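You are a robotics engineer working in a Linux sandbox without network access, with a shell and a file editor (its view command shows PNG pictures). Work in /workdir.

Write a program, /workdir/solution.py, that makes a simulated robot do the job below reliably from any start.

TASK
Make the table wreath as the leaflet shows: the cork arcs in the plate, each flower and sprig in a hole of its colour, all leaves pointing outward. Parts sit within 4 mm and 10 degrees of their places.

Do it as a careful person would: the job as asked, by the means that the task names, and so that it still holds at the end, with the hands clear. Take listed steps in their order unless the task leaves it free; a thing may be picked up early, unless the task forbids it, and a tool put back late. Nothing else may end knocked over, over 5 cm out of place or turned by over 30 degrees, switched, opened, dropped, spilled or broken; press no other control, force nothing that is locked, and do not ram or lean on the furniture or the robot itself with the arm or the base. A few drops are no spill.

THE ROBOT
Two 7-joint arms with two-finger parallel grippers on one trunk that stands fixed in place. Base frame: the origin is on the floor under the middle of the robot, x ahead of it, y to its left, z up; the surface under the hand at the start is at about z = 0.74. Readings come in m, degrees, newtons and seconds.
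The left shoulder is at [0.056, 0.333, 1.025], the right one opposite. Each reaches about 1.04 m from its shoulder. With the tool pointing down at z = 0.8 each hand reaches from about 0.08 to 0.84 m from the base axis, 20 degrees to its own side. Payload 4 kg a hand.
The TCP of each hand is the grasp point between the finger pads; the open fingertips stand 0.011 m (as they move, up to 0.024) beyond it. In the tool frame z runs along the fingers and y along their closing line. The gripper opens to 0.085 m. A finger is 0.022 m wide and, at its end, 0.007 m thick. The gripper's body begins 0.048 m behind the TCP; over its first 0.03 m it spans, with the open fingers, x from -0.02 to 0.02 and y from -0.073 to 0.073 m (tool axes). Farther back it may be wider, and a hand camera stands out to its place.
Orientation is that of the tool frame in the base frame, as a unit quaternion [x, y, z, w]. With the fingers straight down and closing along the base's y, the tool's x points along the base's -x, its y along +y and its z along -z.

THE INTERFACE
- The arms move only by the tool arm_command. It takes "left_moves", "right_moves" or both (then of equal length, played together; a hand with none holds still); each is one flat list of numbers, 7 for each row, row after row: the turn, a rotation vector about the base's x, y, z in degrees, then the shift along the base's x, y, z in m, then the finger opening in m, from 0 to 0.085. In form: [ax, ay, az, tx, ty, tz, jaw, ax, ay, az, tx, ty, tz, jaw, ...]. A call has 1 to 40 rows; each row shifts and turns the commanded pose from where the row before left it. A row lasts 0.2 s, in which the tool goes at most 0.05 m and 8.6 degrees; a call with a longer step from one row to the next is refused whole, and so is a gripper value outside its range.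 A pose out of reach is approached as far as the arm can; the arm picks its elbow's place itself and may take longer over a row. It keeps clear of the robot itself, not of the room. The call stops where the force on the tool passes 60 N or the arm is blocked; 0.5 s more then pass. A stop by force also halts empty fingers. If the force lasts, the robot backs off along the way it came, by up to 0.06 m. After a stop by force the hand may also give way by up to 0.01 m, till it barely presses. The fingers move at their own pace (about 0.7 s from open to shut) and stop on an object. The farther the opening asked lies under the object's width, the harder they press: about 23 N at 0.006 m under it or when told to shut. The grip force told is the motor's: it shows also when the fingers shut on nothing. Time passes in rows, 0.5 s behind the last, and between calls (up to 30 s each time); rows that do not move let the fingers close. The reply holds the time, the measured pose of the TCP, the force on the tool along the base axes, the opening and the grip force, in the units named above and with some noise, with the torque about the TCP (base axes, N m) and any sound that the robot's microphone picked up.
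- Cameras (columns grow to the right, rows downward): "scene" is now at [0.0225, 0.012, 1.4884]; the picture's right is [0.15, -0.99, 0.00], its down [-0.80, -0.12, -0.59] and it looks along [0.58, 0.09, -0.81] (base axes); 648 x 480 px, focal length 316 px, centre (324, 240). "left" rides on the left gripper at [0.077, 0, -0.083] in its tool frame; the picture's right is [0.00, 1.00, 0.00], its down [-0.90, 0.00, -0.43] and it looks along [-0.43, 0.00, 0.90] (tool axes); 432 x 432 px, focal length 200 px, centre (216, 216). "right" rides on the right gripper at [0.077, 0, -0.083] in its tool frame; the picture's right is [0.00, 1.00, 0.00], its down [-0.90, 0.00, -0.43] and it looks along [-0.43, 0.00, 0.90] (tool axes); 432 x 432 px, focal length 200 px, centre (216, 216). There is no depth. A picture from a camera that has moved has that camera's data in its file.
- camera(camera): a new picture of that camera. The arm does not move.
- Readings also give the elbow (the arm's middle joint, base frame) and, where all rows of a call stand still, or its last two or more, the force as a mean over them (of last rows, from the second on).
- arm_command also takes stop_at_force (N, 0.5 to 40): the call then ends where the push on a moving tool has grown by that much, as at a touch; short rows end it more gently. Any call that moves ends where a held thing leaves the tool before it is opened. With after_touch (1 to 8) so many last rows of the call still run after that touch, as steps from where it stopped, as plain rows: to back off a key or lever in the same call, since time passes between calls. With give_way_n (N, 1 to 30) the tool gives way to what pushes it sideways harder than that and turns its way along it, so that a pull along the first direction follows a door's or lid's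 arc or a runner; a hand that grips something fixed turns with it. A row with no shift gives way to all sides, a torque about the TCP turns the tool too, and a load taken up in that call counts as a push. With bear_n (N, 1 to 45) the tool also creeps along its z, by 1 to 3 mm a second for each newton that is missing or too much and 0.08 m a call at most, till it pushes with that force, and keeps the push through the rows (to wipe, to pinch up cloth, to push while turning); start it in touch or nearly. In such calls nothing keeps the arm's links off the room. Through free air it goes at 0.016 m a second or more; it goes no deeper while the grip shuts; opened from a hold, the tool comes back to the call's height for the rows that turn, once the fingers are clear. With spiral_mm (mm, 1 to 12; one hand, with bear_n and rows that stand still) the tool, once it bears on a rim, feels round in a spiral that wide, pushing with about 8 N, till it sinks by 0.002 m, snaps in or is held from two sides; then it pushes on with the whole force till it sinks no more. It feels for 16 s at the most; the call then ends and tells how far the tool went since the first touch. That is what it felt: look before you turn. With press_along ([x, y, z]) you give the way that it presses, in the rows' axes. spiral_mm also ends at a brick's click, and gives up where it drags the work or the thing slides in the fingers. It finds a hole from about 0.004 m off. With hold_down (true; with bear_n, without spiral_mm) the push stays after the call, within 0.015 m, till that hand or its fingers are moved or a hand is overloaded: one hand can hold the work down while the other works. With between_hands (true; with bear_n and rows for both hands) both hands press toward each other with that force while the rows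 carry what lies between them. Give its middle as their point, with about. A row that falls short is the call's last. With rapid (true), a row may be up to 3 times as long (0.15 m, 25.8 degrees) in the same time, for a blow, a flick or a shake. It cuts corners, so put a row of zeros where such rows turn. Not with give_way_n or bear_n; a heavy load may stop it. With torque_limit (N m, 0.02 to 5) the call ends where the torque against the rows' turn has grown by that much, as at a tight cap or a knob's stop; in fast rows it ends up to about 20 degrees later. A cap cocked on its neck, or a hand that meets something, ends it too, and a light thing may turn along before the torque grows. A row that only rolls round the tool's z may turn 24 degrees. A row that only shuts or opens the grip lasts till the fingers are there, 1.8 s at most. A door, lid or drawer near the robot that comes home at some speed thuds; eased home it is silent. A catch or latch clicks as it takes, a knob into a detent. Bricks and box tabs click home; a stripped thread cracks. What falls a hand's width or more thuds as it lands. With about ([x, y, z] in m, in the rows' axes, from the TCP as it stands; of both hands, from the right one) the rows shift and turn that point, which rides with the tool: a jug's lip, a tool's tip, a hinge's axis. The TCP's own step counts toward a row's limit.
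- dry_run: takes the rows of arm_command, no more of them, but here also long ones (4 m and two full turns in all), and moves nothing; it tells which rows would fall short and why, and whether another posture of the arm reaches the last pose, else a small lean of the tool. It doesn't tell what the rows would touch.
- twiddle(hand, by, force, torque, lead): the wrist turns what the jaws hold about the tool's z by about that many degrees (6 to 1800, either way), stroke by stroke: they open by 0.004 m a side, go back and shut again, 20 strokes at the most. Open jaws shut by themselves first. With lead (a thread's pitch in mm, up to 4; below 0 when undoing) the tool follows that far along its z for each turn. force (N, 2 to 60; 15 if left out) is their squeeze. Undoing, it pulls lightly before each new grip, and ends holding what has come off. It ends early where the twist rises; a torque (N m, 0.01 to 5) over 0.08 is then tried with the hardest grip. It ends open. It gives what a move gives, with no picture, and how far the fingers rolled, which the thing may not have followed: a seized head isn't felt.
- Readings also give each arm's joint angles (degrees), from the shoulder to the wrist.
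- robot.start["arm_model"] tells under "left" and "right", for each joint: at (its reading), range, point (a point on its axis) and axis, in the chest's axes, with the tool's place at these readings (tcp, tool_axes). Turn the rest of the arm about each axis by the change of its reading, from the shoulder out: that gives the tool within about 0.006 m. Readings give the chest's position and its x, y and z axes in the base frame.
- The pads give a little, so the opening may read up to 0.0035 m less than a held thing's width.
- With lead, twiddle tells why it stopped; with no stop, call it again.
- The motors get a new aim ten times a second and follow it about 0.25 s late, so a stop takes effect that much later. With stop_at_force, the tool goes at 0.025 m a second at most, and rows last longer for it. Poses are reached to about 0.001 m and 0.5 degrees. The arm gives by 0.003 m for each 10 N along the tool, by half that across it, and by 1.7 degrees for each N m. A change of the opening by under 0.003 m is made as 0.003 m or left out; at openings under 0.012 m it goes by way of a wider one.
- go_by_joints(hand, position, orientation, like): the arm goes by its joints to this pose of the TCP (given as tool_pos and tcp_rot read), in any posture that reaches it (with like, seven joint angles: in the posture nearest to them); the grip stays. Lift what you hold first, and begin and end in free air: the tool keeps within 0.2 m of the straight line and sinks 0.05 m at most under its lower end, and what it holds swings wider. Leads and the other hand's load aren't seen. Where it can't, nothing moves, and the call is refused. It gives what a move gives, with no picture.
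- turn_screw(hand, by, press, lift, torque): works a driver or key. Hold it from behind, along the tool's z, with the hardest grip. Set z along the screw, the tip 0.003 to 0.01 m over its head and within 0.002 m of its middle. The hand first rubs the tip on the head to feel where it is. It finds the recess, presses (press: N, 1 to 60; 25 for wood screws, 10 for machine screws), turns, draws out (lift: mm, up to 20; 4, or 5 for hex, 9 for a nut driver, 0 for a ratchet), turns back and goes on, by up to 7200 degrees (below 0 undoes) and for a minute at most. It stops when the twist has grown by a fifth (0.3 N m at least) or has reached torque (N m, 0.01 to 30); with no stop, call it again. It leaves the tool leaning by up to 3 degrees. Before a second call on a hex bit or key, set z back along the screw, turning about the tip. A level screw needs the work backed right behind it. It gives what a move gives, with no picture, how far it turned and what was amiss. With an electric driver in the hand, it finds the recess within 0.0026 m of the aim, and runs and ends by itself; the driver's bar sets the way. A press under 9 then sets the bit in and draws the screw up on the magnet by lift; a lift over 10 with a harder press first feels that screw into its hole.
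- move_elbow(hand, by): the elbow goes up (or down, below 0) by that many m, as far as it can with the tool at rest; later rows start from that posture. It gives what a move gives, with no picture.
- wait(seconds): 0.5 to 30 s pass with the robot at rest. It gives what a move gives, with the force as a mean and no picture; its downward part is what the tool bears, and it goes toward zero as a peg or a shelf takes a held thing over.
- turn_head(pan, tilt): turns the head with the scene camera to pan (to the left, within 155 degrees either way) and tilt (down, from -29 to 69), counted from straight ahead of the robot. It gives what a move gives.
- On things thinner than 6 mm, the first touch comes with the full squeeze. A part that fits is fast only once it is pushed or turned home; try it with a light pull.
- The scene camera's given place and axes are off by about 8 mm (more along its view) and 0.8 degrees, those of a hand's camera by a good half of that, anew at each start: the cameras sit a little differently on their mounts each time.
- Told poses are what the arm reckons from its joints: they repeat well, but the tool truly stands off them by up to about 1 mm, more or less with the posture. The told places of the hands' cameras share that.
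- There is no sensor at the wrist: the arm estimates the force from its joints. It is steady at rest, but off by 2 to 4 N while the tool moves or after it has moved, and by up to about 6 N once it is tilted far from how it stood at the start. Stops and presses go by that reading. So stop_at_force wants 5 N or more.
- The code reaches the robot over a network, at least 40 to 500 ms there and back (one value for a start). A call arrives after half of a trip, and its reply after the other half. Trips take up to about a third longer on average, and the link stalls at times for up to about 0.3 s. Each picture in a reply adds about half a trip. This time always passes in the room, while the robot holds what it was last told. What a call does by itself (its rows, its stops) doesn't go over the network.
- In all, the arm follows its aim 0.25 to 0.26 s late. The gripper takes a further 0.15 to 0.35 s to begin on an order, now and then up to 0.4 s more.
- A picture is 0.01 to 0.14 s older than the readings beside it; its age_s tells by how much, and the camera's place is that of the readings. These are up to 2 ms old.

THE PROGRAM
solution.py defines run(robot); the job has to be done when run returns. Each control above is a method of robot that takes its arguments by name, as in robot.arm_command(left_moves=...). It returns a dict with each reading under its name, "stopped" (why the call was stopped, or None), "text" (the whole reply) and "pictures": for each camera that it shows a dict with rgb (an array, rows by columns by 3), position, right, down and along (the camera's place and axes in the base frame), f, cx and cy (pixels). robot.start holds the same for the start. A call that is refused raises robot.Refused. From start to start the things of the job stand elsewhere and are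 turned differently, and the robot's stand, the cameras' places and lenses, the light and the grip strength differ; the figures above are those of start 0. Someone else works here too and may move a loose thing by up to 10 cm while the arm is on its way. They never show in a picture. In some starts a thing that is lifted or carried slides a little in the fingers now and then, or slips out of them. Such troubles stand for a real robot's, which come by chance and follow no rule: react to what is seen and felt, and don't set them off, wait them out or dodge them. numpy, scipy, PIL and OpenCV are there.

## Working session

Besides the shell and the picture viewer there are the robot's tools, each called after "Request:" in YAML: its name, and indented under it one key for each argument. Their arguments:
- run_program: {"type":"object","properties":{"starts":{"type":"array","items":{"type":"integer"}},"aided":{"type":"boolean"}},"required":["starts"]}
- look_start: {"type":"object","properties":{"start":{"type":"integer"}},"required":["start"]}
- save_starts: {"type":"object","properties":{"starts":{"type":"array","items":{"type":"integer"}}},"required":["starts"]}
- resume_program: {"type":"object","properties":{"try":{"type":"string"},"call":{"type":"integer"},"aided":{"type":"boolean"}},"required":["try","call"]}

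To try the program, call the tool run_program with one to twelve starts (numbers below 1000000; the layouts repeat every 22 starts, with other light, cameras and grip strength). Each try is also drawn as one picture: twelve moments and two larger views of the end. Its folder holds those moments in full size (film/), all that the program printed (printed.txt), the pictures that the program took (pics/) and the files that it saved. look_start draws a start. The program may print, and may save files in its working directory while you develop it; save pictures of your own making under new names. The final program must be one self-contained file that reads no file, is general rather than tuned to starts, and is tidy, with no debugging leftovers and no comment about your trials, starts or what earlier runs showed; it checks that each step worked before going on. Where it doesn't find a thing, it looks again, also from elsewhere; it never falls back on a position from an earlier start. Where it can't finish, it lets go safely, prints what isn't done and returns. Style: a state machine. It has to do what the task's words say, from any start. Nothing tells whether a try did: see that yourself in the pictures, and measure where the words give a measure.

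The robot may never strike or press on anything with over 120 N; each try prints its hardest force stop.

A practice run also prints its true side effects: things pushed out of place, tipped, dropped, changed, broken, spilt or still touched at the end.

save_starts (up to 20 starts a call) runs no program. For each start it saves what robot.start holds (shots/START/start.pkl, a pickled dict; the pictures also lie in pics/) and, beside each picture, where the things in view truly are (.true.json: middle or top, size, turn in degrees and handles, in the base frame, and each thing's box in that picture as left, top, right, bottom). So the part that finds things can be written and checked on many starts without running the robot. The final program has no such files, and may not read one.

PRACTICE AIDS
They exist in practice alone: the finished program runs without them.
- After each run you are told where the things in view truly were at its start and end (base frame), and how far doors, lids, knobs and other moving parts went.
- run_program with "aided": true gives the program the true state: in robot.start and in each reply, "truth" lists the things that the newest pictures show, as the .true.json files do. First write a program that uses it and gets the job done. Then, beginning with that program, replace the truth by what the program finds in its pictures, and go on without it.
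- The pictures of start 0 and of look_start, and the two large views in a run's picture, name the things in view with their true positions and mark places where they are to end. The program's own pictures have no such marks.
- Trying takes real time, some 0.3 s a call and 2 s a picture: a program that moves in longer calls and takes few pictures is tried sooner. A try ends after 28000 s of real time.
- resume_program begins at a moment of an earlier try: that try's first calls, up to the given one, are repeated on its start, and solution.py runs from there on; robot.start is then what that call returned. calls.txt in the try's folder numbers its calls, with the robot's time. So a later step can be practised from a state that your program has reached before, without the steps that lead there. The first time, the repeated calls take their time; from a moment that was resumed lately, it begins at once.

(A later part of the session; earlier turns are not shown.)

View /workdir/tmp/m0.png

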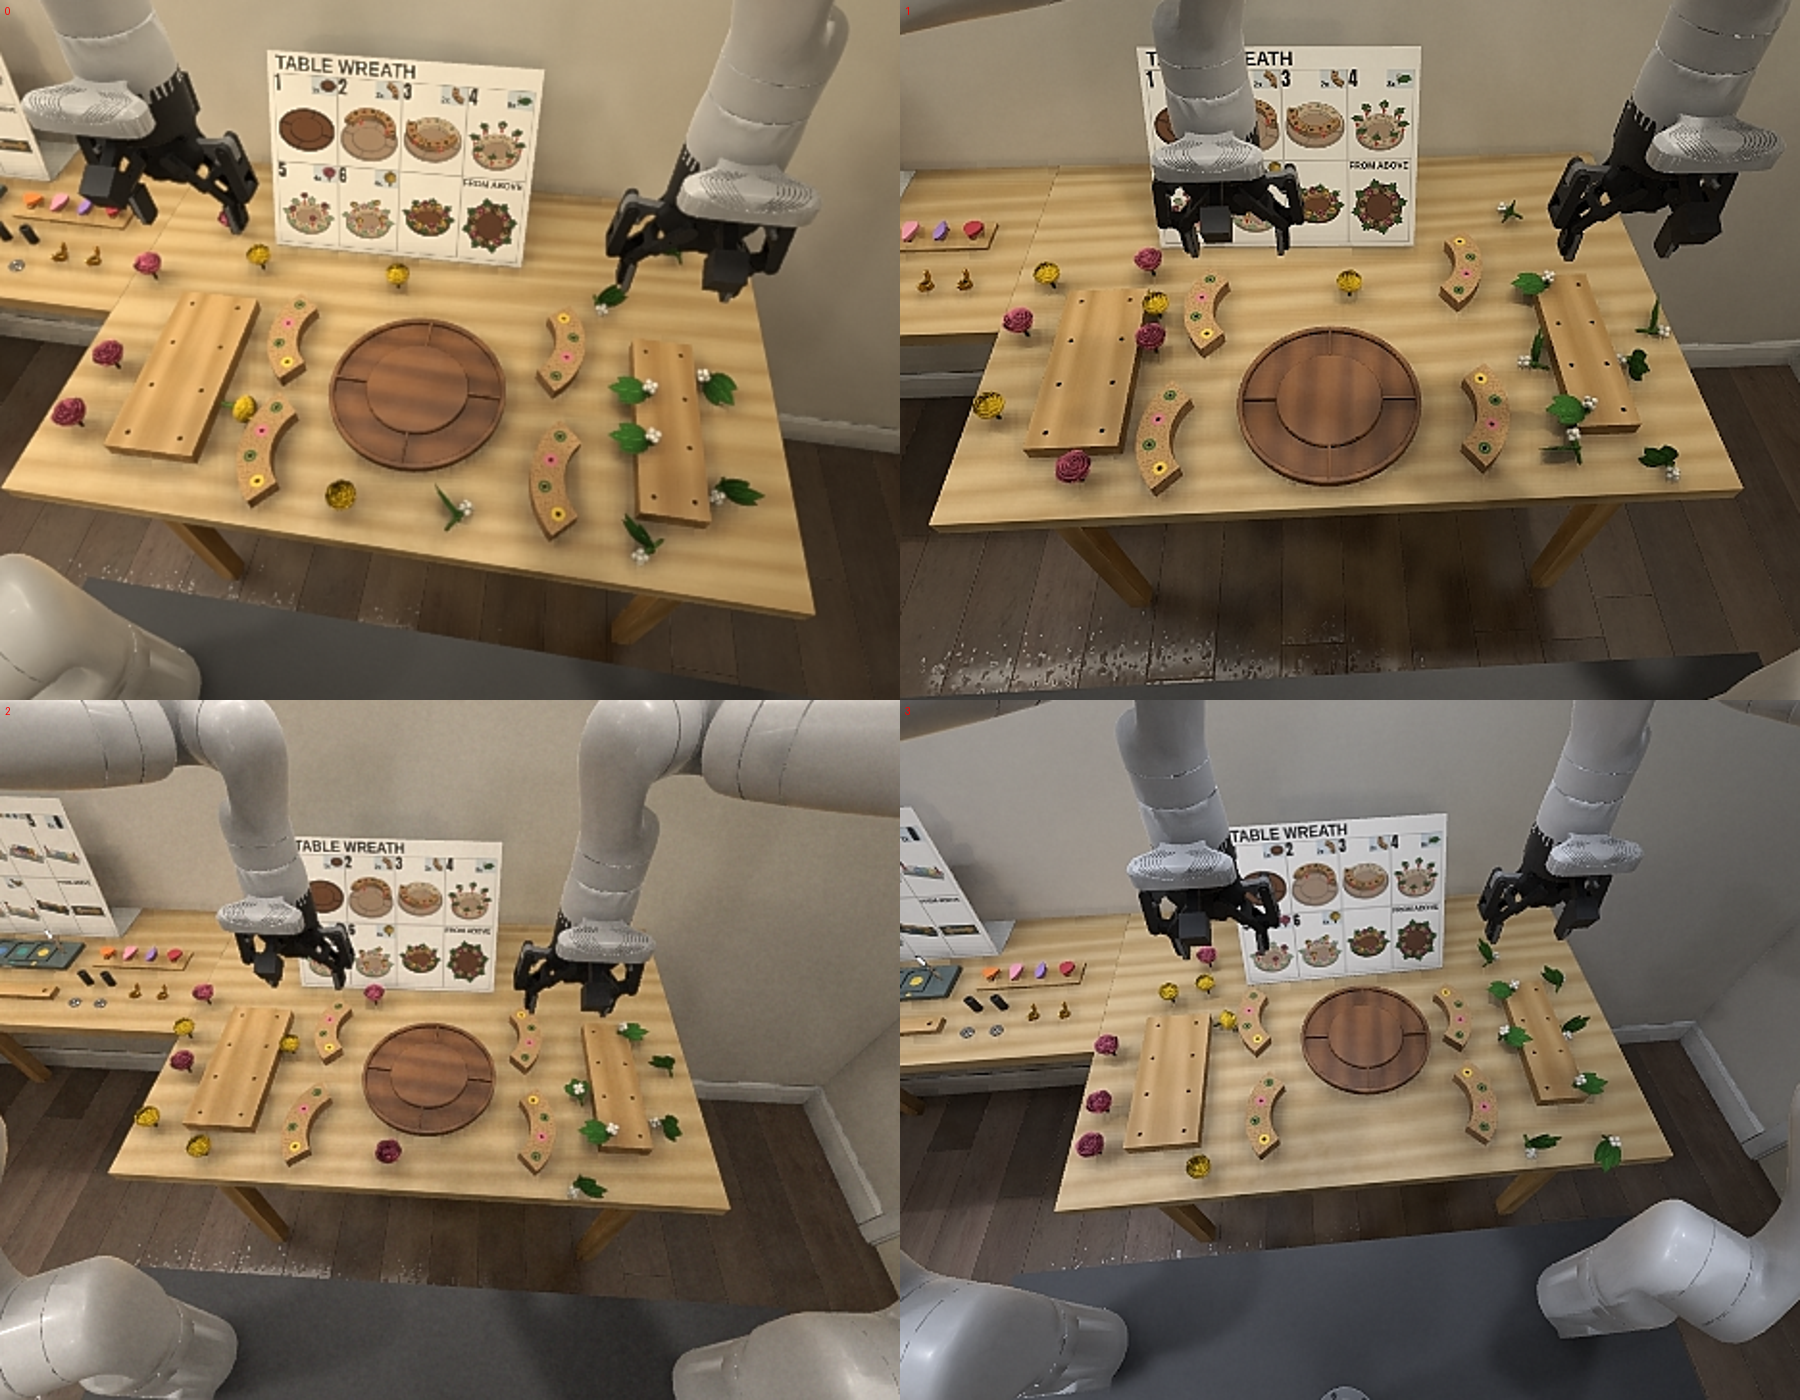

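View /workdir/tmp/m1.png

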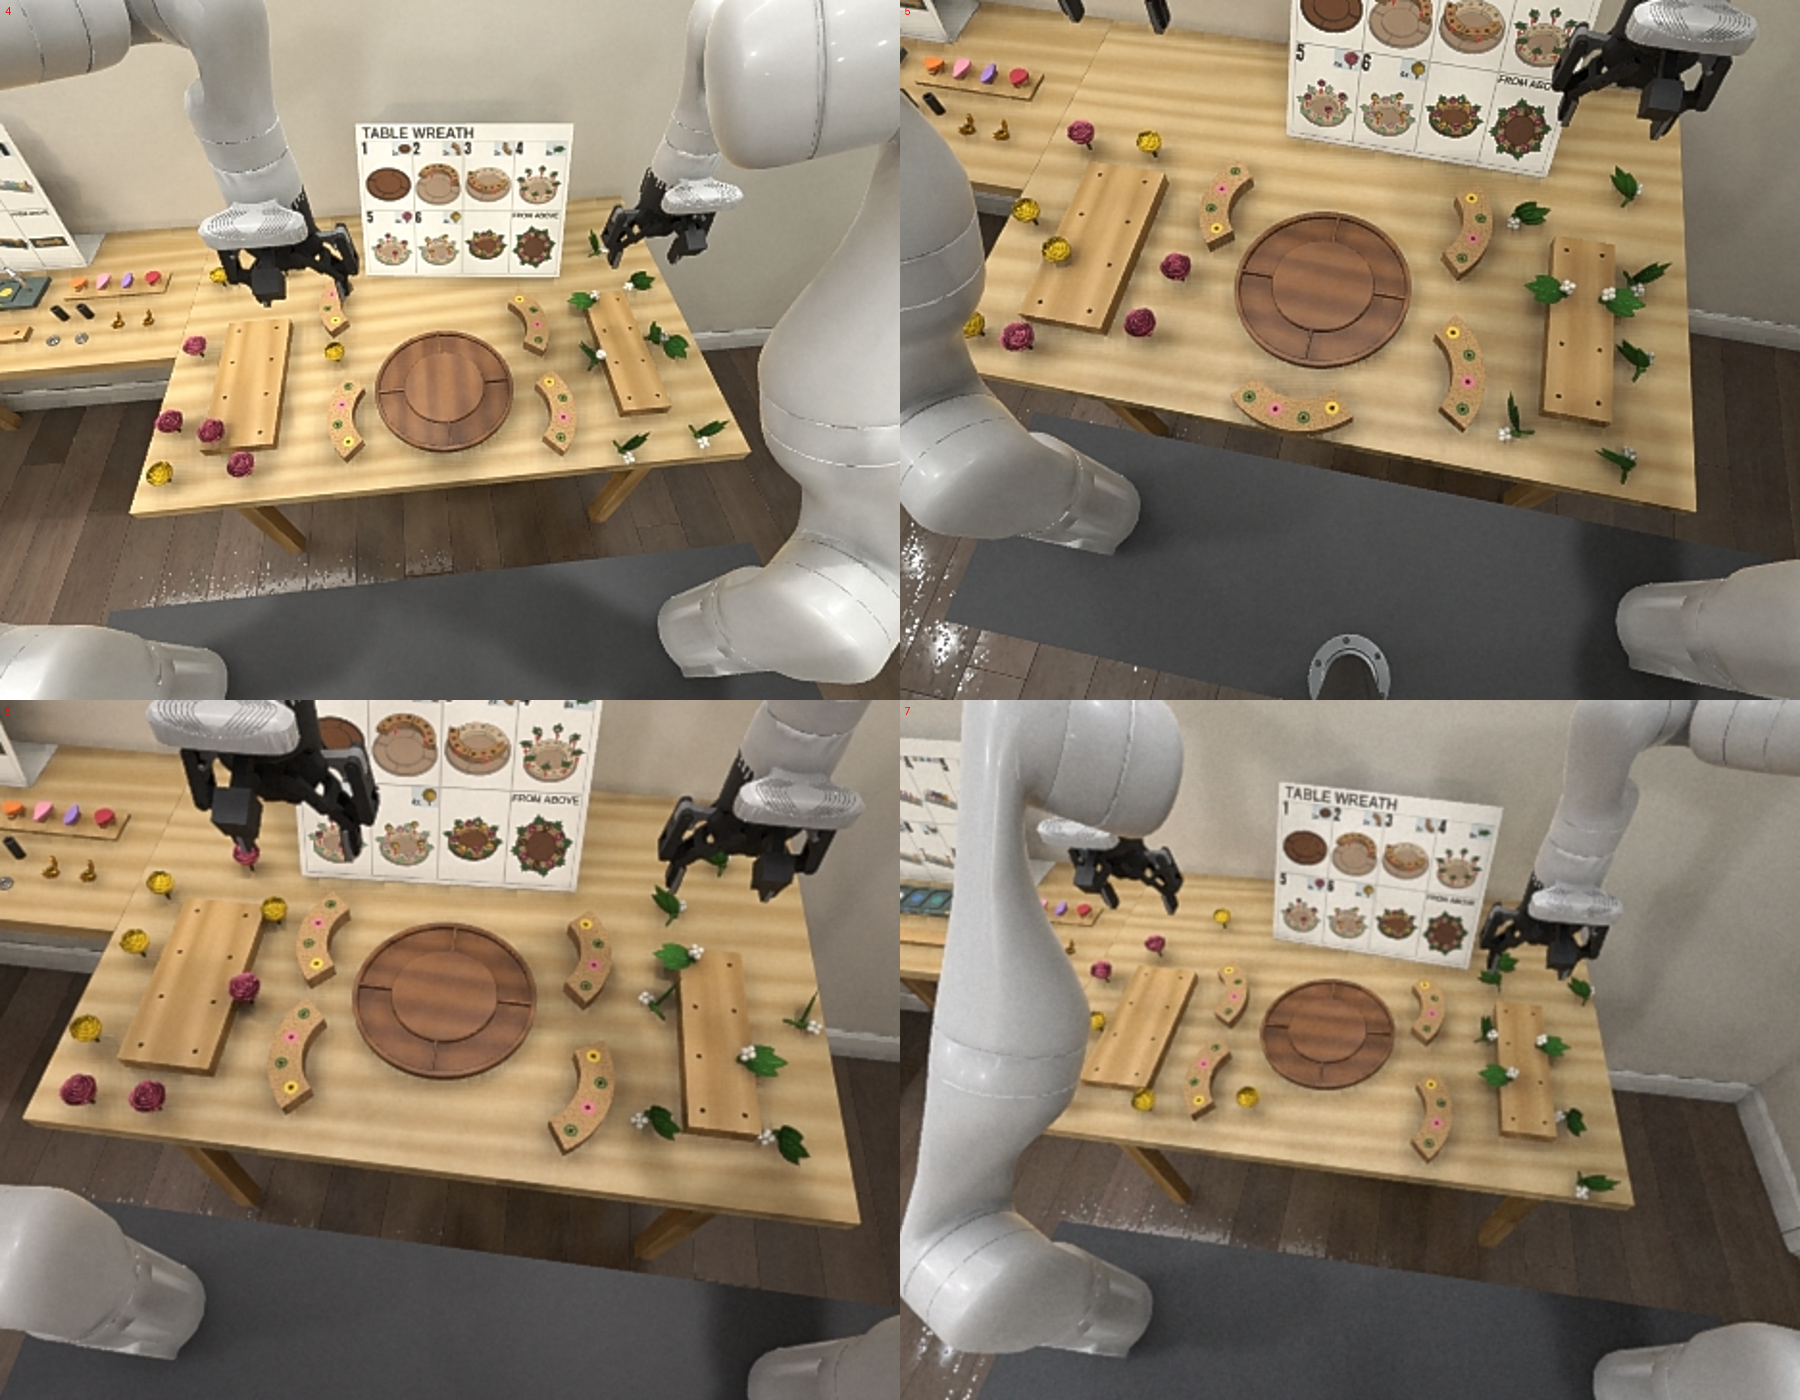

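View /workdir/tmp/m3.png

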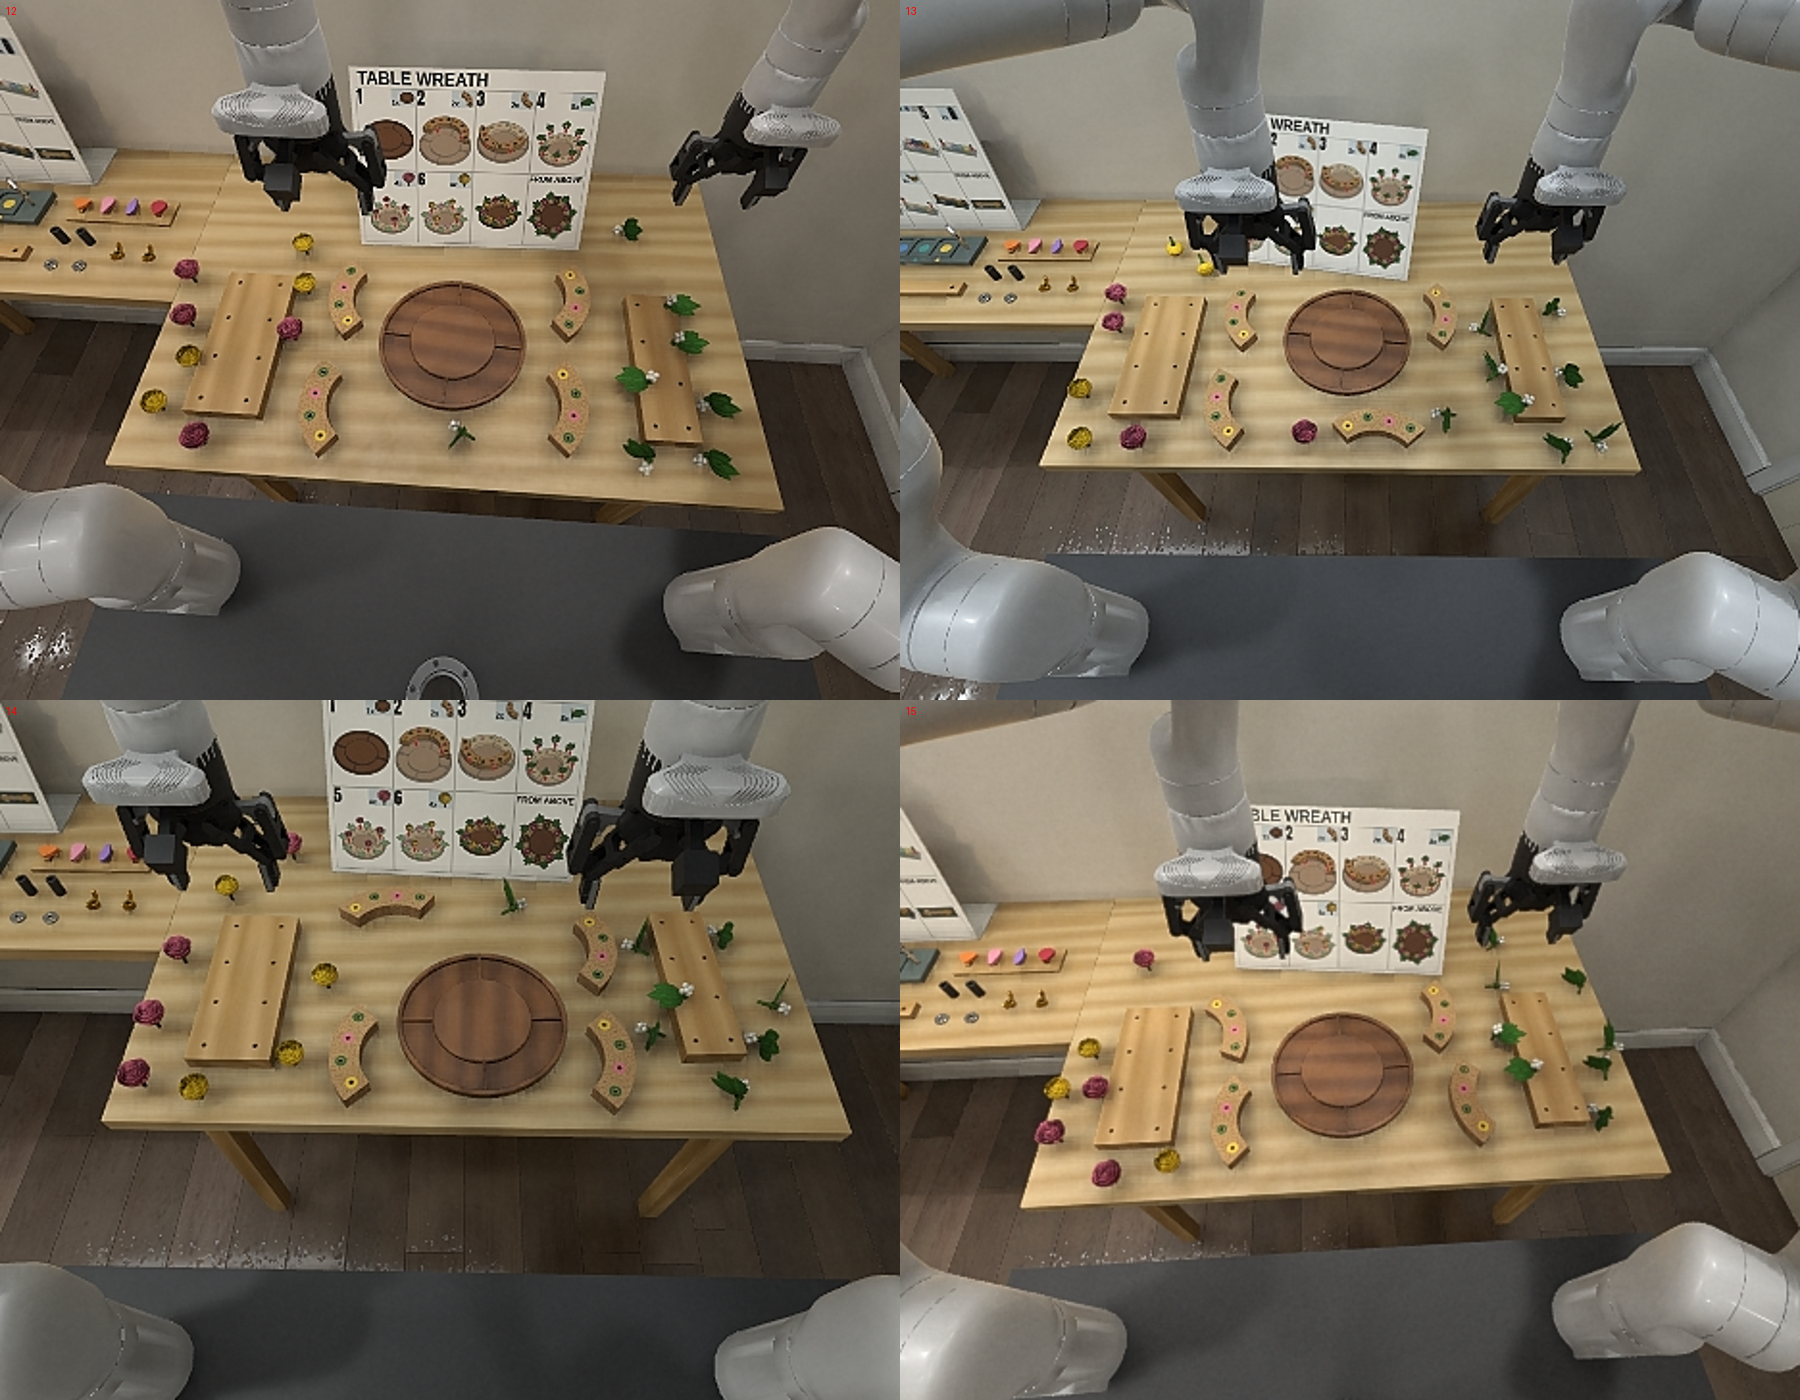

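Request:
look_start:
  start: 13

```text
t: 0.0
left_tool_pos: [0.4427, 0.124, 1.0717]
left_tcp_rot: [0.0, 1.0, 0.0, 0.0]
left_wrist_force: [0.0, 0.0, 0.0]
left_wrist_torque: [0.0, 0.0, 0.0]
left_opening: 0.0851
left_grasp_force: 0.0
left_joint angles: [6.7, 20.0, -31.3, 80.4, 10.3, 82.5, 142.2]
left_elbow: [0.201, 0.3197, 1.4211]
right_tool_pos: [0.4924, -0.2303, 1.0434]
right_tcp_rot: [0.0, 1.0, 0.0, 0.001]
right_wrist_force: [0.0, 0.0, 0.0]
right_wrist_torque: [0.0, 0.0, 0.0]
right_opening: 0.0851
right_grasp_force: 0.0
right_joint angles: [-25.9, 32.6, -66.2, 82.4, 29.7, 84.0, 140.2]
right_elbow: [0.255, -0.4349, 1.382]
chest position: [-0.0001, 0.0, 1.0247]
chest axes: [[1.0, 0.0, 0.0], [0.0, 1.0, 0.0], [0.0, 0.0, 1.0]]
head pan, tilt: [0.3, 54.5]
pictures: runs/003_start13/pics/000_scene.png, runs/003_start13/pics/000_right.png, runs/003_start13/pics/000_left.png
```

```bash
cd /workdir && cat > tools/base.py <<'E'
import numpy as np, pickle, json, time
from scipy.spatial.transform import Rotation as Rot
DOWN=np.array([[-1.,0,0],[0,1,0],[0,0,-1]])
CAM_P=np.array([0.077,0,-0.083]); 
def Rz(d): return Rot.from_euler('z',d,degrees=True).as_matrix()
def Ry(d): return Rot.from_euler('y',d,degrees=True).as_matrix()
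def Rx(d): return Rot.from_euler('x',d,degrees=True).as_matrix()
class B:
    def __init__(s,robot):
        s.r=robot; s.last=robot.start; s.jaw={h:float(min(0.085,robot.start[h+'_opening'])) for h in('left','right')}; s.log=[]
    def pose(s,h): return np.array(s.last[h+'_tool_pos'],float),Rot.from_quat(s.last[h+'_tcp_rot']).as_matrix()
    def go(s,h,p=None,R=None,jaw=None,step=0.04,astep=8,extra=0,**kw):
        p0,R0=s.pose(h)
        p=p0 if p is None else np.array(p,float); R=R0 if R is None else R
        if jaw is not None: s.jaw[h]=jaw
        rv=np.degrees(Rot.from_matrix(R@R0.T).as_rotvec()); d=p-p0
        n=int(max(1,np.ceil(np.linalg.norm(d)/step),np.ceil(np.linalg.norm(rv)/astep)))
        rows=[[*(rv/n),*(d/n),s.jaw[h]]]*n+[[0,0,0,0,0,0,s.jaw[h]]]*extra
        for i in range(0,len(rows),40):
            s.last=s.r.arm_command(**{h+'_moves':[float(x) for r in rows[i:i+40] for x in r]},**kw)
        p1,R1=s.pose(h)
        print('go',h,np.round(p,4),'err mm',np.round((p1-p)*1e3,1),'deg',round(np.degrees(Rot.from_matrix(R1@R.T).magnitude()),2),'t',s.last['t'],s.last['stopped'],'F',s.last[h+'_wrist_force'],'op',s.last[h+'_opening'],s.last[h+'_grasp_force'],'J',s.last[h+'_joint angles'],list(s.last.get('pictures',{})))
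        return s.last
    def shot(s,c,tag=''):
        o=s.r.camera(camera=c)
        s.log.append((tag,c,o)); 
        return o
    def save(s): pickle.dump(s.log,open('log.pkl','wb'))
def look_pose(target,dist,az,el):
    """tool pose such that the camera looks at target from azimuth az, elevation el"""
    R=Rz(az)@Ry(-(90-el)+25.5)@DOWN
    along=R@np.array([-0.431,0,0.902])
    cp=np.array(target)-along*dist
    return cp-R@CAM_P,R
E
cat tools/base.py > solution.py; cat >> solution.py <<'E'
def run(robot):
    b=B(robot)
    print(robot.start.keys())
    t0=time.time()
    o=b.go('right',[0.40,-0.2,0.95],DOWN); print(o['text']); print(o.keys())
    o=b.shot('right','a'); print(o['text']); print(o.keys()); print(o['truth'])
    for tgt in [(0.43,-0.171,0.77),(0.308,0.058,0.76),(0.307,-0.179,0.76)]:
        for az,el in [(0,64.5),(-60,64.5),(60,64.5),(0,85)]:
            p,R=look_pose(tgt,0.135 if el<80 else 0.12,az,el)
            b.go('right',p,R); o=b.shot('right',(tgt,az,el))
            print([(t['name'],t['centre'],t['yaw'],t['tilt']) for t in o['truth'] if 'sprig' in t['name']] if isinstance(o['truth'],list) else o['truth'])
    b.go('right',[0.40,-0.2,0.95],DOWN)
    for tgt in [(0.402,0.362,0.76),(0.448,0.566,0.765),(0.294,0.186,0.765),(0.534,0.328,0.76)]:
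        for az,el in [(0,64.5),(-60,64.5)]:
            p,R=look_pose(tgt,0.135,az,el)
            b.go('left',p,R); b.shot('left',(tgt,az,el))
    b.go('left',[0.4,0.2,0.95],DOWN)
    p,R=look_pose((0.475,0.125,0.75),0.2,0,88); b.go('left',p,R); b.shot('left','plate')
    b.go('left',[0.55,0.13,0.95],Ry(-45)@DOWN); b.shot('left','leaflet')
    b.save()
    print('real',time.time()-t0)
E
```

```text
(no output)
```

Request:
run_program:
  starts: [0]
  aided: true

```text
start 0: the program ran to its end; ended at 64 s after 48 calls; force stops 0; side effects: none; picture: runs/004_start0/film.png
truly, at the start (base frame, m): wreath plate middle [0.475, 0.125, 0.748], turned -90.0 degrees; cork arc middle [0.352, 0.307, 0.752], turned 3.0 degrees; cork arc middle [0.534, 0.328, 0.752], turned 5.0 degrees; cork arc middle [0.367, -0.073, 0.752], turned -1.0 degrees; cork arc middle [0.572, -0.075, 0.752], turned 174.0 degrees; paper rose middle [0.35, 0.57, 0.765], turned -159.0 degrees; paper buttercup middle [0.294, 0.186, 0.765], turned -125.0 degrees; paper buttercup middle [0.666, 0.192, 0.765], turned -14.0 degrees; paper rose middle [0.624, 0.588, 0.765], turned 127.0 degrees; paper buttercup middle [0.673, 0.422, 0.765], turned -81.0 degrees; paper rose middle [0.448, 0.566, 0.765], turned 152.0 degrees; paper rose middle [0.748, 0.498, 0.765], turned -18.0 degrees; paper buttercup middle [0.402, 0.362, 0.758], turned 173.0 degrees; leaf sprig middle [0.307, -0.179, 0.762], turned 43.0 degrees; leaf sprig middle [0.308, 0.058, 0.761], turned 62.0 degrees; leaf sprig middle [0.43, -0.171, 0.768], turned 90.0 degrees
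truly, at the end (base frame, m): wreath plate middle [0.475, 0.125, 0.748], turned -90.0 degrees; cork arc middle [0.352, 0.307, 0.752], turned 3.0 degrees; cork arc middle [0.534, 0.328, 0.752], turned 5.0 degrees; cork arc middle [0.367, -0.073, 0.752], turned -1.0 degrees; cork arc middle [0.572, -0.075, 0.752], turned 174.0 degrees; paper rose middle [0.35, 0.57, 0.765], turned -159.0 degrees; paper buttercup middle [0.294, 0.186, 0.765], turned -125.0 degrees; paper buttercup middle [0.666, 0.192, 0.765], turned -14.0 degrees; paper rose middle [0.624, 0.588, 0.765], turned 127.0 degrees; paper buttercup middle [0.673, 0.422, 0.765], turned -81.0 degrees; paper rose middle [0.448, 0.566, 0.765], turned 152.0 degrees; paper rose middle [0.748, 0.498, 0.765], turned -18.0 degrees; paper buttercup middle [0.402, 0.362, 0.758], turned 173.0 degrees; leaf sprig middle [0.306, -0.181, 0.762], turned 41.0 degrees; leaf sprig middle [0.308, 0.058, 0.761], turned 62.0 degrees; leaf sprig middle [0.402, -0.173, 0.768], turned 141.0 degrees
deg 0.15 t 30.9 None F [-0.4, -0.6, 0.0] op 0.0851 0.0 J [-4.0, 38.2, -51.0, 130.2, 53.9, 36.3, 152.1] []
[('leaf sprig', [0.306, -0.181, 0.762], 41.0, 90), ('leaf sprig', [0.308, 0.058, 0.761], 62.0, 78), ('leaf sprig', [0.402, -0.173, 0.768], 141.0, 5)]
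go right [ 0.3395 -0.179   0.7748] err mm [1.9 0.4 1.3] deg 0.5 t 33.3 None F [2.7, -0.5, 8.6] op 0.0865 0.6 J [-5.3, 48.7, -40.6, 111.1, 26.2, 50.9, 130.3] []
[('leaf sprig', [0.306, -0.181, 0.762], 41.0, 90), ('leaf sprig', [0.308, 0.058, 0.761], 62.0, 78), ('leaf sprig', [0.402, -0.173, 0.768], 141.0, 5)]
go right [ 0.4  -0.2   0.95] err mm [-2.3  0.2 -0.9] deg 0.54 t 35.1 None F [0.5, -1.5, 0.3] op 0.0851 0.0 J [-19.3, 22.0, -52.7, 108.5, 19.7, 59.3, 138.1] []
go left [0.4208 0.362  0.7988] err mm [-0.1 -0.9  0.3] deg 0.34 t 37.5 None F [-0.8, 1.7, 1.4] op 0.0851 0.1 J [-47.1, 51.9, -65.8, 120.0, 62.5, 53.8, 124.8] []
go left [0.4114 0.3457 0.7988] err mm [-0.4  0.4  0.3] deg 0.3 t 39.9 None F [-1.0, 0.2, 0.0] op 0.0851 0.1 J [-47.9, 59.0, -75.3, 121.9, 68.9, 62.9, 175.0] []
go left [0.4668 0.566  0.8038] err mm [0.7 0.4 0. ] deg 0.0 t 42.4 None F [-0.9, 1.6, 0.2] op 0.0851 0.1 J [-66.2, 59.8, -65.9, 98.6, 60.6, 65.0, 160.8] []
go left [0.4574 0.5497 0.8038] err mm [4.6 8.6 0.1] deg 31.51 t 44.6 None F [-1.4, 1.0, 0.1] op 0.0851 0.1 J [-66.8, 92.1, -106.9, 100.3, 89.2, 107.2, 175.1] []
go left [0.3128 0.186  0.8038] err mm [-0.1  0.2 -0.1] deg 0.43 t 47.6 None F [0.6, 0.2, 1.2] op 0.0851 0.0 J [-18.8, 73.4, -94.3, 132.5, 75.1, 82.4, 66.6] []
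go left [0.3034 0.1697 0.8038] err mm [-0.5  0.2 -0.2] deg 0.64 t 50.1 None F [0.1, -1.7, -0.4] op 0.0851 0.2 J [-14.2, 80.4, -100.1, 131.8, 75.5, 90.9, 121.6] []
go left [0.5528 0.328  0.7988] err mm [ 0.2  0.6 -0.2] deg 0.32 t 52.7 None F [-0.5, 1.5, -2.1] op 0.0851 0.0 J [-37.4, 83.5, -94.8, 94.3, 83.3, 94.1, 122.4] []
go left [0.5434 0.3117 0.7988] err mm [-0.   0.6  0.6] deg 2.69 t 55.3 None F [-0.3, 1.1, -0.7] op 0.0851 0.1 J [-33.3, 94.5, -109.2, 96.5, 92.9, 109.4, 175.5] []
go left [0.4  0.2  0.95] err mm [-0.2 -0.4 -0.7] deg 0.47 t 57.9 None F [0.3, 1.0, -1.1] op 0.0851 0.1 J [-28.3, 60.0, -103.7, 107.8, 57.1, 92.3, 95.9] []
go left [0.5054 0.125  0.843 ] err mm [0.3 0.7 0.3] deg 0.36 t 60.3 None F [-0.6, 1.7, 0.1] op 0.0851 0.0 J [-7.2, 77.8, -84.6, 66.1, 56.5, 102.4, 119.3] []
go left [0.55 0.13 0.95] err mm [-0.5 -0.3 -0.5] deg 0.31 t 63.7 None F [2.3, 0.3, -0.4] op 0.0851 0.0 J [-13.4, 51.5, -82.4, 121.1, 104.1, 78.5, 67.2] []
real 37.747156620025635
```

```bash
cd /workdir && ls runs/004_start0 runs/004_start0/pics | head -30; head -c 5000 runs/004_start0/printed.txt; head -5 runs/004_start0/calls.txt; cat > tools/mont.py <<'E'
import sys,pickle
from PIL import Image, ImageDraw
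def mont(ims,path,cols=4,size=None,labels=None):
    ims=[Image.fromarray(i) if not isinstance(i,Image.Image) else i for i in ims]
    if size: ims=[i.resize((size,int(size*i.height/i.width)),Image.BICUBIC) for i in ims]
    w=max(i.width for i in ims);h=max(i.height for i in ims)
    W=Image.new('RGB',(w*cols,h*((len(ims)+cols-1)//cols)))
    for k,i in enumerate(ims):
        i=i.copy()
        if labels: ImageDraw.Draw(i).text((3,3),str(labels[k]),fill=(0,255,255))
        W.paste(i,((k%cols)*w,(k//cols)*h))
    W.save(path)
E
python3 - <<'E'
import sys,pickle; sys.path.insert(0,'/workdir/tools')
from mont import mont
L=pickle.load(open('/workdir/runs/004_start0/log.pkl','rb'))
ims=[o['pictures'][c]['rgb'] for t,c,o in L]
mont(ims[1:13],'/workdir/tmp/a.png',labels=[l[0] for l in L[1:13]])
mont(ims[13:],'/workdir/tmp/b.png',labels=[l[0] for l in L[13:]])
E
```

```text
runs/004_start0:
calls.txt
film
film.png
log.pkl
pics
printed.txt
solution.py

runs/004_start0/pics:
000_left.json
000_left.png
000_right.json
000_right.png
000_scene.json
000_scene.png
002_right.json
002_right.png
004_right.json
004_right.png
007_right.json
007_right.png
009_right.json
009_right.png
012_right.json
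012_right.png
014_right.json
014_right.png
016_right.json
016_right.png
dict_keys(['stopped', 'text', 't', 'left_tool_pos', 'left_tcp_rot', 'left_wrist_force', 'left_wrist_torque', 'left_opening', 'left_grasp_force', 'left_joint angles', 'left_elbow', 'right_tool_pos', 'right_tcp_rot', 'right_wrist_force', 'right_wrist_torque', 'right_opening', 'right_grasp_force', 'right_joint angles', 'right_elbow', 'chest position', 'chest axes', 'head pan, tilt', 'truth', 'pictures', 'arm_model'])
go right [ 0.4  -0.2   0.95] err mm [-0.2 -0.7  0. ] deg 0.2 t 1.4 None F [1.7, -1.1, -0.3] op 0.0851 0.1 J [-9.4, 18.0, -38.2, 108.7, 13.0, 57.5, 145.4] []
t: 1.4
left_tool_pos: [0.4337, 0.3279, 1.0781]
left_tcp_rot: [-0.002, 1.0, -0.003, 0.0]
left_wrist_force: [-0.1, -0.1, 0.0]
left_wrist_torque: [0.01, -0.01, 0.01]
left_opening: 0.0851
left_grasp_force: 0.1
left_joint angles: [-54.0, 33.4, -90.6, 89.4, 33.1, 90.7, 143.5]
left_elbow: [0.184, 0.52, 1.379]
right_tool_pos: [0.3998, -0.2007, 0.95]
right_tcp_rot: [0.001, 1.0, 0.001, 0.001]
right_wrist_force: [1.7, -1.1, -0.3]
right_wrist_torque: [0.14, 0.41, 0.08]
right_opening: 0.0851
right_grasp_force: 0.1
right_joint angles: [-9.4, 18.0, -38.2, 108.7, 13.0, 57.5, 145.4]
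right_elbow: [0.183, -0.3569, 1.4259]
right joints allow a turn about the tool's z of: [360.0, -90.0]
chest position: [0.0, 0.0, 1.0249]
chest axes: [[1.0, 0.0, 0.0], [0.0, 1.0, 0.0], [0.0, 0.0, 1.0]]
head pan, tilt: [8.7, 53.9]
dict_keys(['stopped', 'text', 't', 'left_tool_pos', 'left_tcp_rot', 'left_wrist_force', 'left_wrist_torque', 'left_opening', 'left_grasp_force', 'left_joint angles', 'left_elbow', 'right_tool_pos', 'right_tcp_rot', 'right_wrist_force', 'right_wrist_torque', 'right_opening', 'right_grasp_force', 'right_joint angles', 'right_elbow', "right joints allow a turn about the tool's z of", 'chest position', 'chest axes', 'head pan, tilt', 'truth', 'pictures'])
taken
dict_keys(['stopped', 'text', 'taken', 'truth', 'pictures'])
[{'name': 'wreath plate', 'centre': [0.475, 0.125, 0.748], 'size': [0.25, 0.25, 0.016], 'yaw': -90.0, 'tilt': 0, 'foot_top_z': [0.74, 0.756]}, {'name': 'cork arc', 'centre': [0.352, 0.307, 0.752], 'size': [0.16, 0.062, 0.024], 'yaw': 3.0, 'tilt': 0, 'foot_top_z': [0.74, 0.764]}, {'name': 'cork arc', 'centre': [0.534, 0.328, 0.752], 'size': [0.16, 0.062, 0.024], 'yaw': 5.0, 'tilt': 0, 'foot_top_z': [0.74, 0.764]}, {'name': 'cork arc', 'centre': [0.367, -0.073, 0.752], 'size': [0.16, 0.062, 0.024], 'yaw': -1.0, 'tilt': 0, 'foot_top_z': [0.74, 0.764]}, {'name': 'cork arc', 'centre': [0.572, -0.075, 0.752], 'size': [0.16, 0.062, 0.024], 'yaw': 174.0, 'tilt': 0, 'foot_top_z': [0.74, 0.764]}, {'name': 'paper rose', 'centre': [0.35, 0.57, 0.765], 'size': [0.04, 0.04, 0.05], 'yaw': -159.0, 'tilt': 0, 'foot_top_z': [0.74, 0.79]}, {'name': 'paper buttercup', 'centre': [0.294, 0.186, 0.765], 'size': [0.037, 0.037, 0.05], 'yaw': -125.0, 'tilt': 0, 'foot_top_z': [0.74, 0.79]}, {'name': 'paper buttercup', 'centre': [0.666, 0.192, 0.765], 'size': [0.037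, 0.037, 0.05], 'yaw': -14.0, 'tilt': 0, 'foot_top_z': [0.74, 0.79]}, {'name': 'paper rose', 'centre': [0.624, 0.588, 0.765], 'size': [0.04, 0.04, 0.05], 'yaw': 127.0, 'tilt': 0, 'foot_top_z': [0.74, 0.79]}, {'name': 'paper buttercup', 'centre': [0.673, 0.422, 0.765], 'size': [0.037, 0.037, 0.05], 'yaw': -81.0, 'tilt': 0, 'foot_top_z': [0.74, 0.79]}, {'name': 'paper rose', 'centre': [0.448, 0.566, 0.765], 'size': [0.04, 0.04, 0.05], 'yaw': 152.0, 'tilt': 0, 'foot_top_z': [0.74, 0.79]}, {'name': 'paper rose', 'centre': [0.748, 0.498, 0.765], 'size': [0.04, 0.04, 0.05], 'yaw': -18.0, 'tilt': 0, 'foot_top_z': [0.74, 0.79]}, {'name': 'paper buttercup', 'centre': [0.402, 0.362, 0.758], 'size': [0.037, 0.037, 0.05], 'yaw': 173.0, 'tilt': 90, 'foot_top_z': [0.732, 0.784]}, {'name': 'leaf sprig', 'centre': [0.307, -0.179, 0.762], 'size': [0.065, 0.045, 0.047], 'yaw': 43.0, 'tilt': 90, 'foot_top_z': [0.725, 0.799]}, {'name': 'leaf sprig', 'centre': [0.308, 0.058, 0.761], 'size': [0.065, 0.045, 0.047], 'yaw': 62.0, 'tilt': 78, 'foot_top_z': [0.72, 0.803]}, {'name': 'leaf sprig', 'centre': [0.43, -0.171, 0.768], 'size': [0.065, 0.045, 0.047], 'yaw': 90.0, 'tilt': 4, 'foot_top_z': [0.742, 0.794]}]
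go right [ 0.4488 -0.171   0.8088] err mm [ 0.8  0.2 -0.6] deg 0.11 t 3.0 None F [0.5, -0.7, -0.2] op 0.0851 0.0 J [2.4, 38.2, -28.7, 109.0, 27.6, 39.8, 132.3] []
[('leaf sprig', [0.307, -0.179, 0.762], 43.0, 90), ('leaf sprig', [0.308, 0.058, 0.761], 62.0, 78), ('leaf sprig', [0.43, -0.171, 0.768], 90.0, 4)]
go right [ 0.4394 -0.1873  0.8088] err mm [-0.8 -0.   1.2] deg 0.36 t 5.4 None F [0.2, -0.4, 0.2] op 0.0851 0.2 J [12.2, 33.6, -11.7, 112.5, 11.3, 35.2, 88.9] []
[('leaf sprig', [0.307, -0.179, 0.762], 43.0, 90), ('leaf sprig', [0.308, 0.058, 0.761], 62.0, 78), ('leaf sprig', [0.43, -0.171, 0.768], 90.0, 4)]
go right [ 0.4394 -0.1547  0.8088] err mm [ 1.2  0.4 -0.3] deg 0.0 t 9.2 None F [-0.1, 0.1, -0.8] op 0.0851 0.0 J [-8.4, 46.4, -51.6, 108.9, 48.2, 49.5, 171.3] []
[('leaf sprig', [0.307, -0.179, 0.762], 43.0, 90), ('leaf1 1.4 s arm_command
2 1.5 s camera
3 3.0 s arm_command
4 3.1 s camera
5 5.4 s arm_command
```

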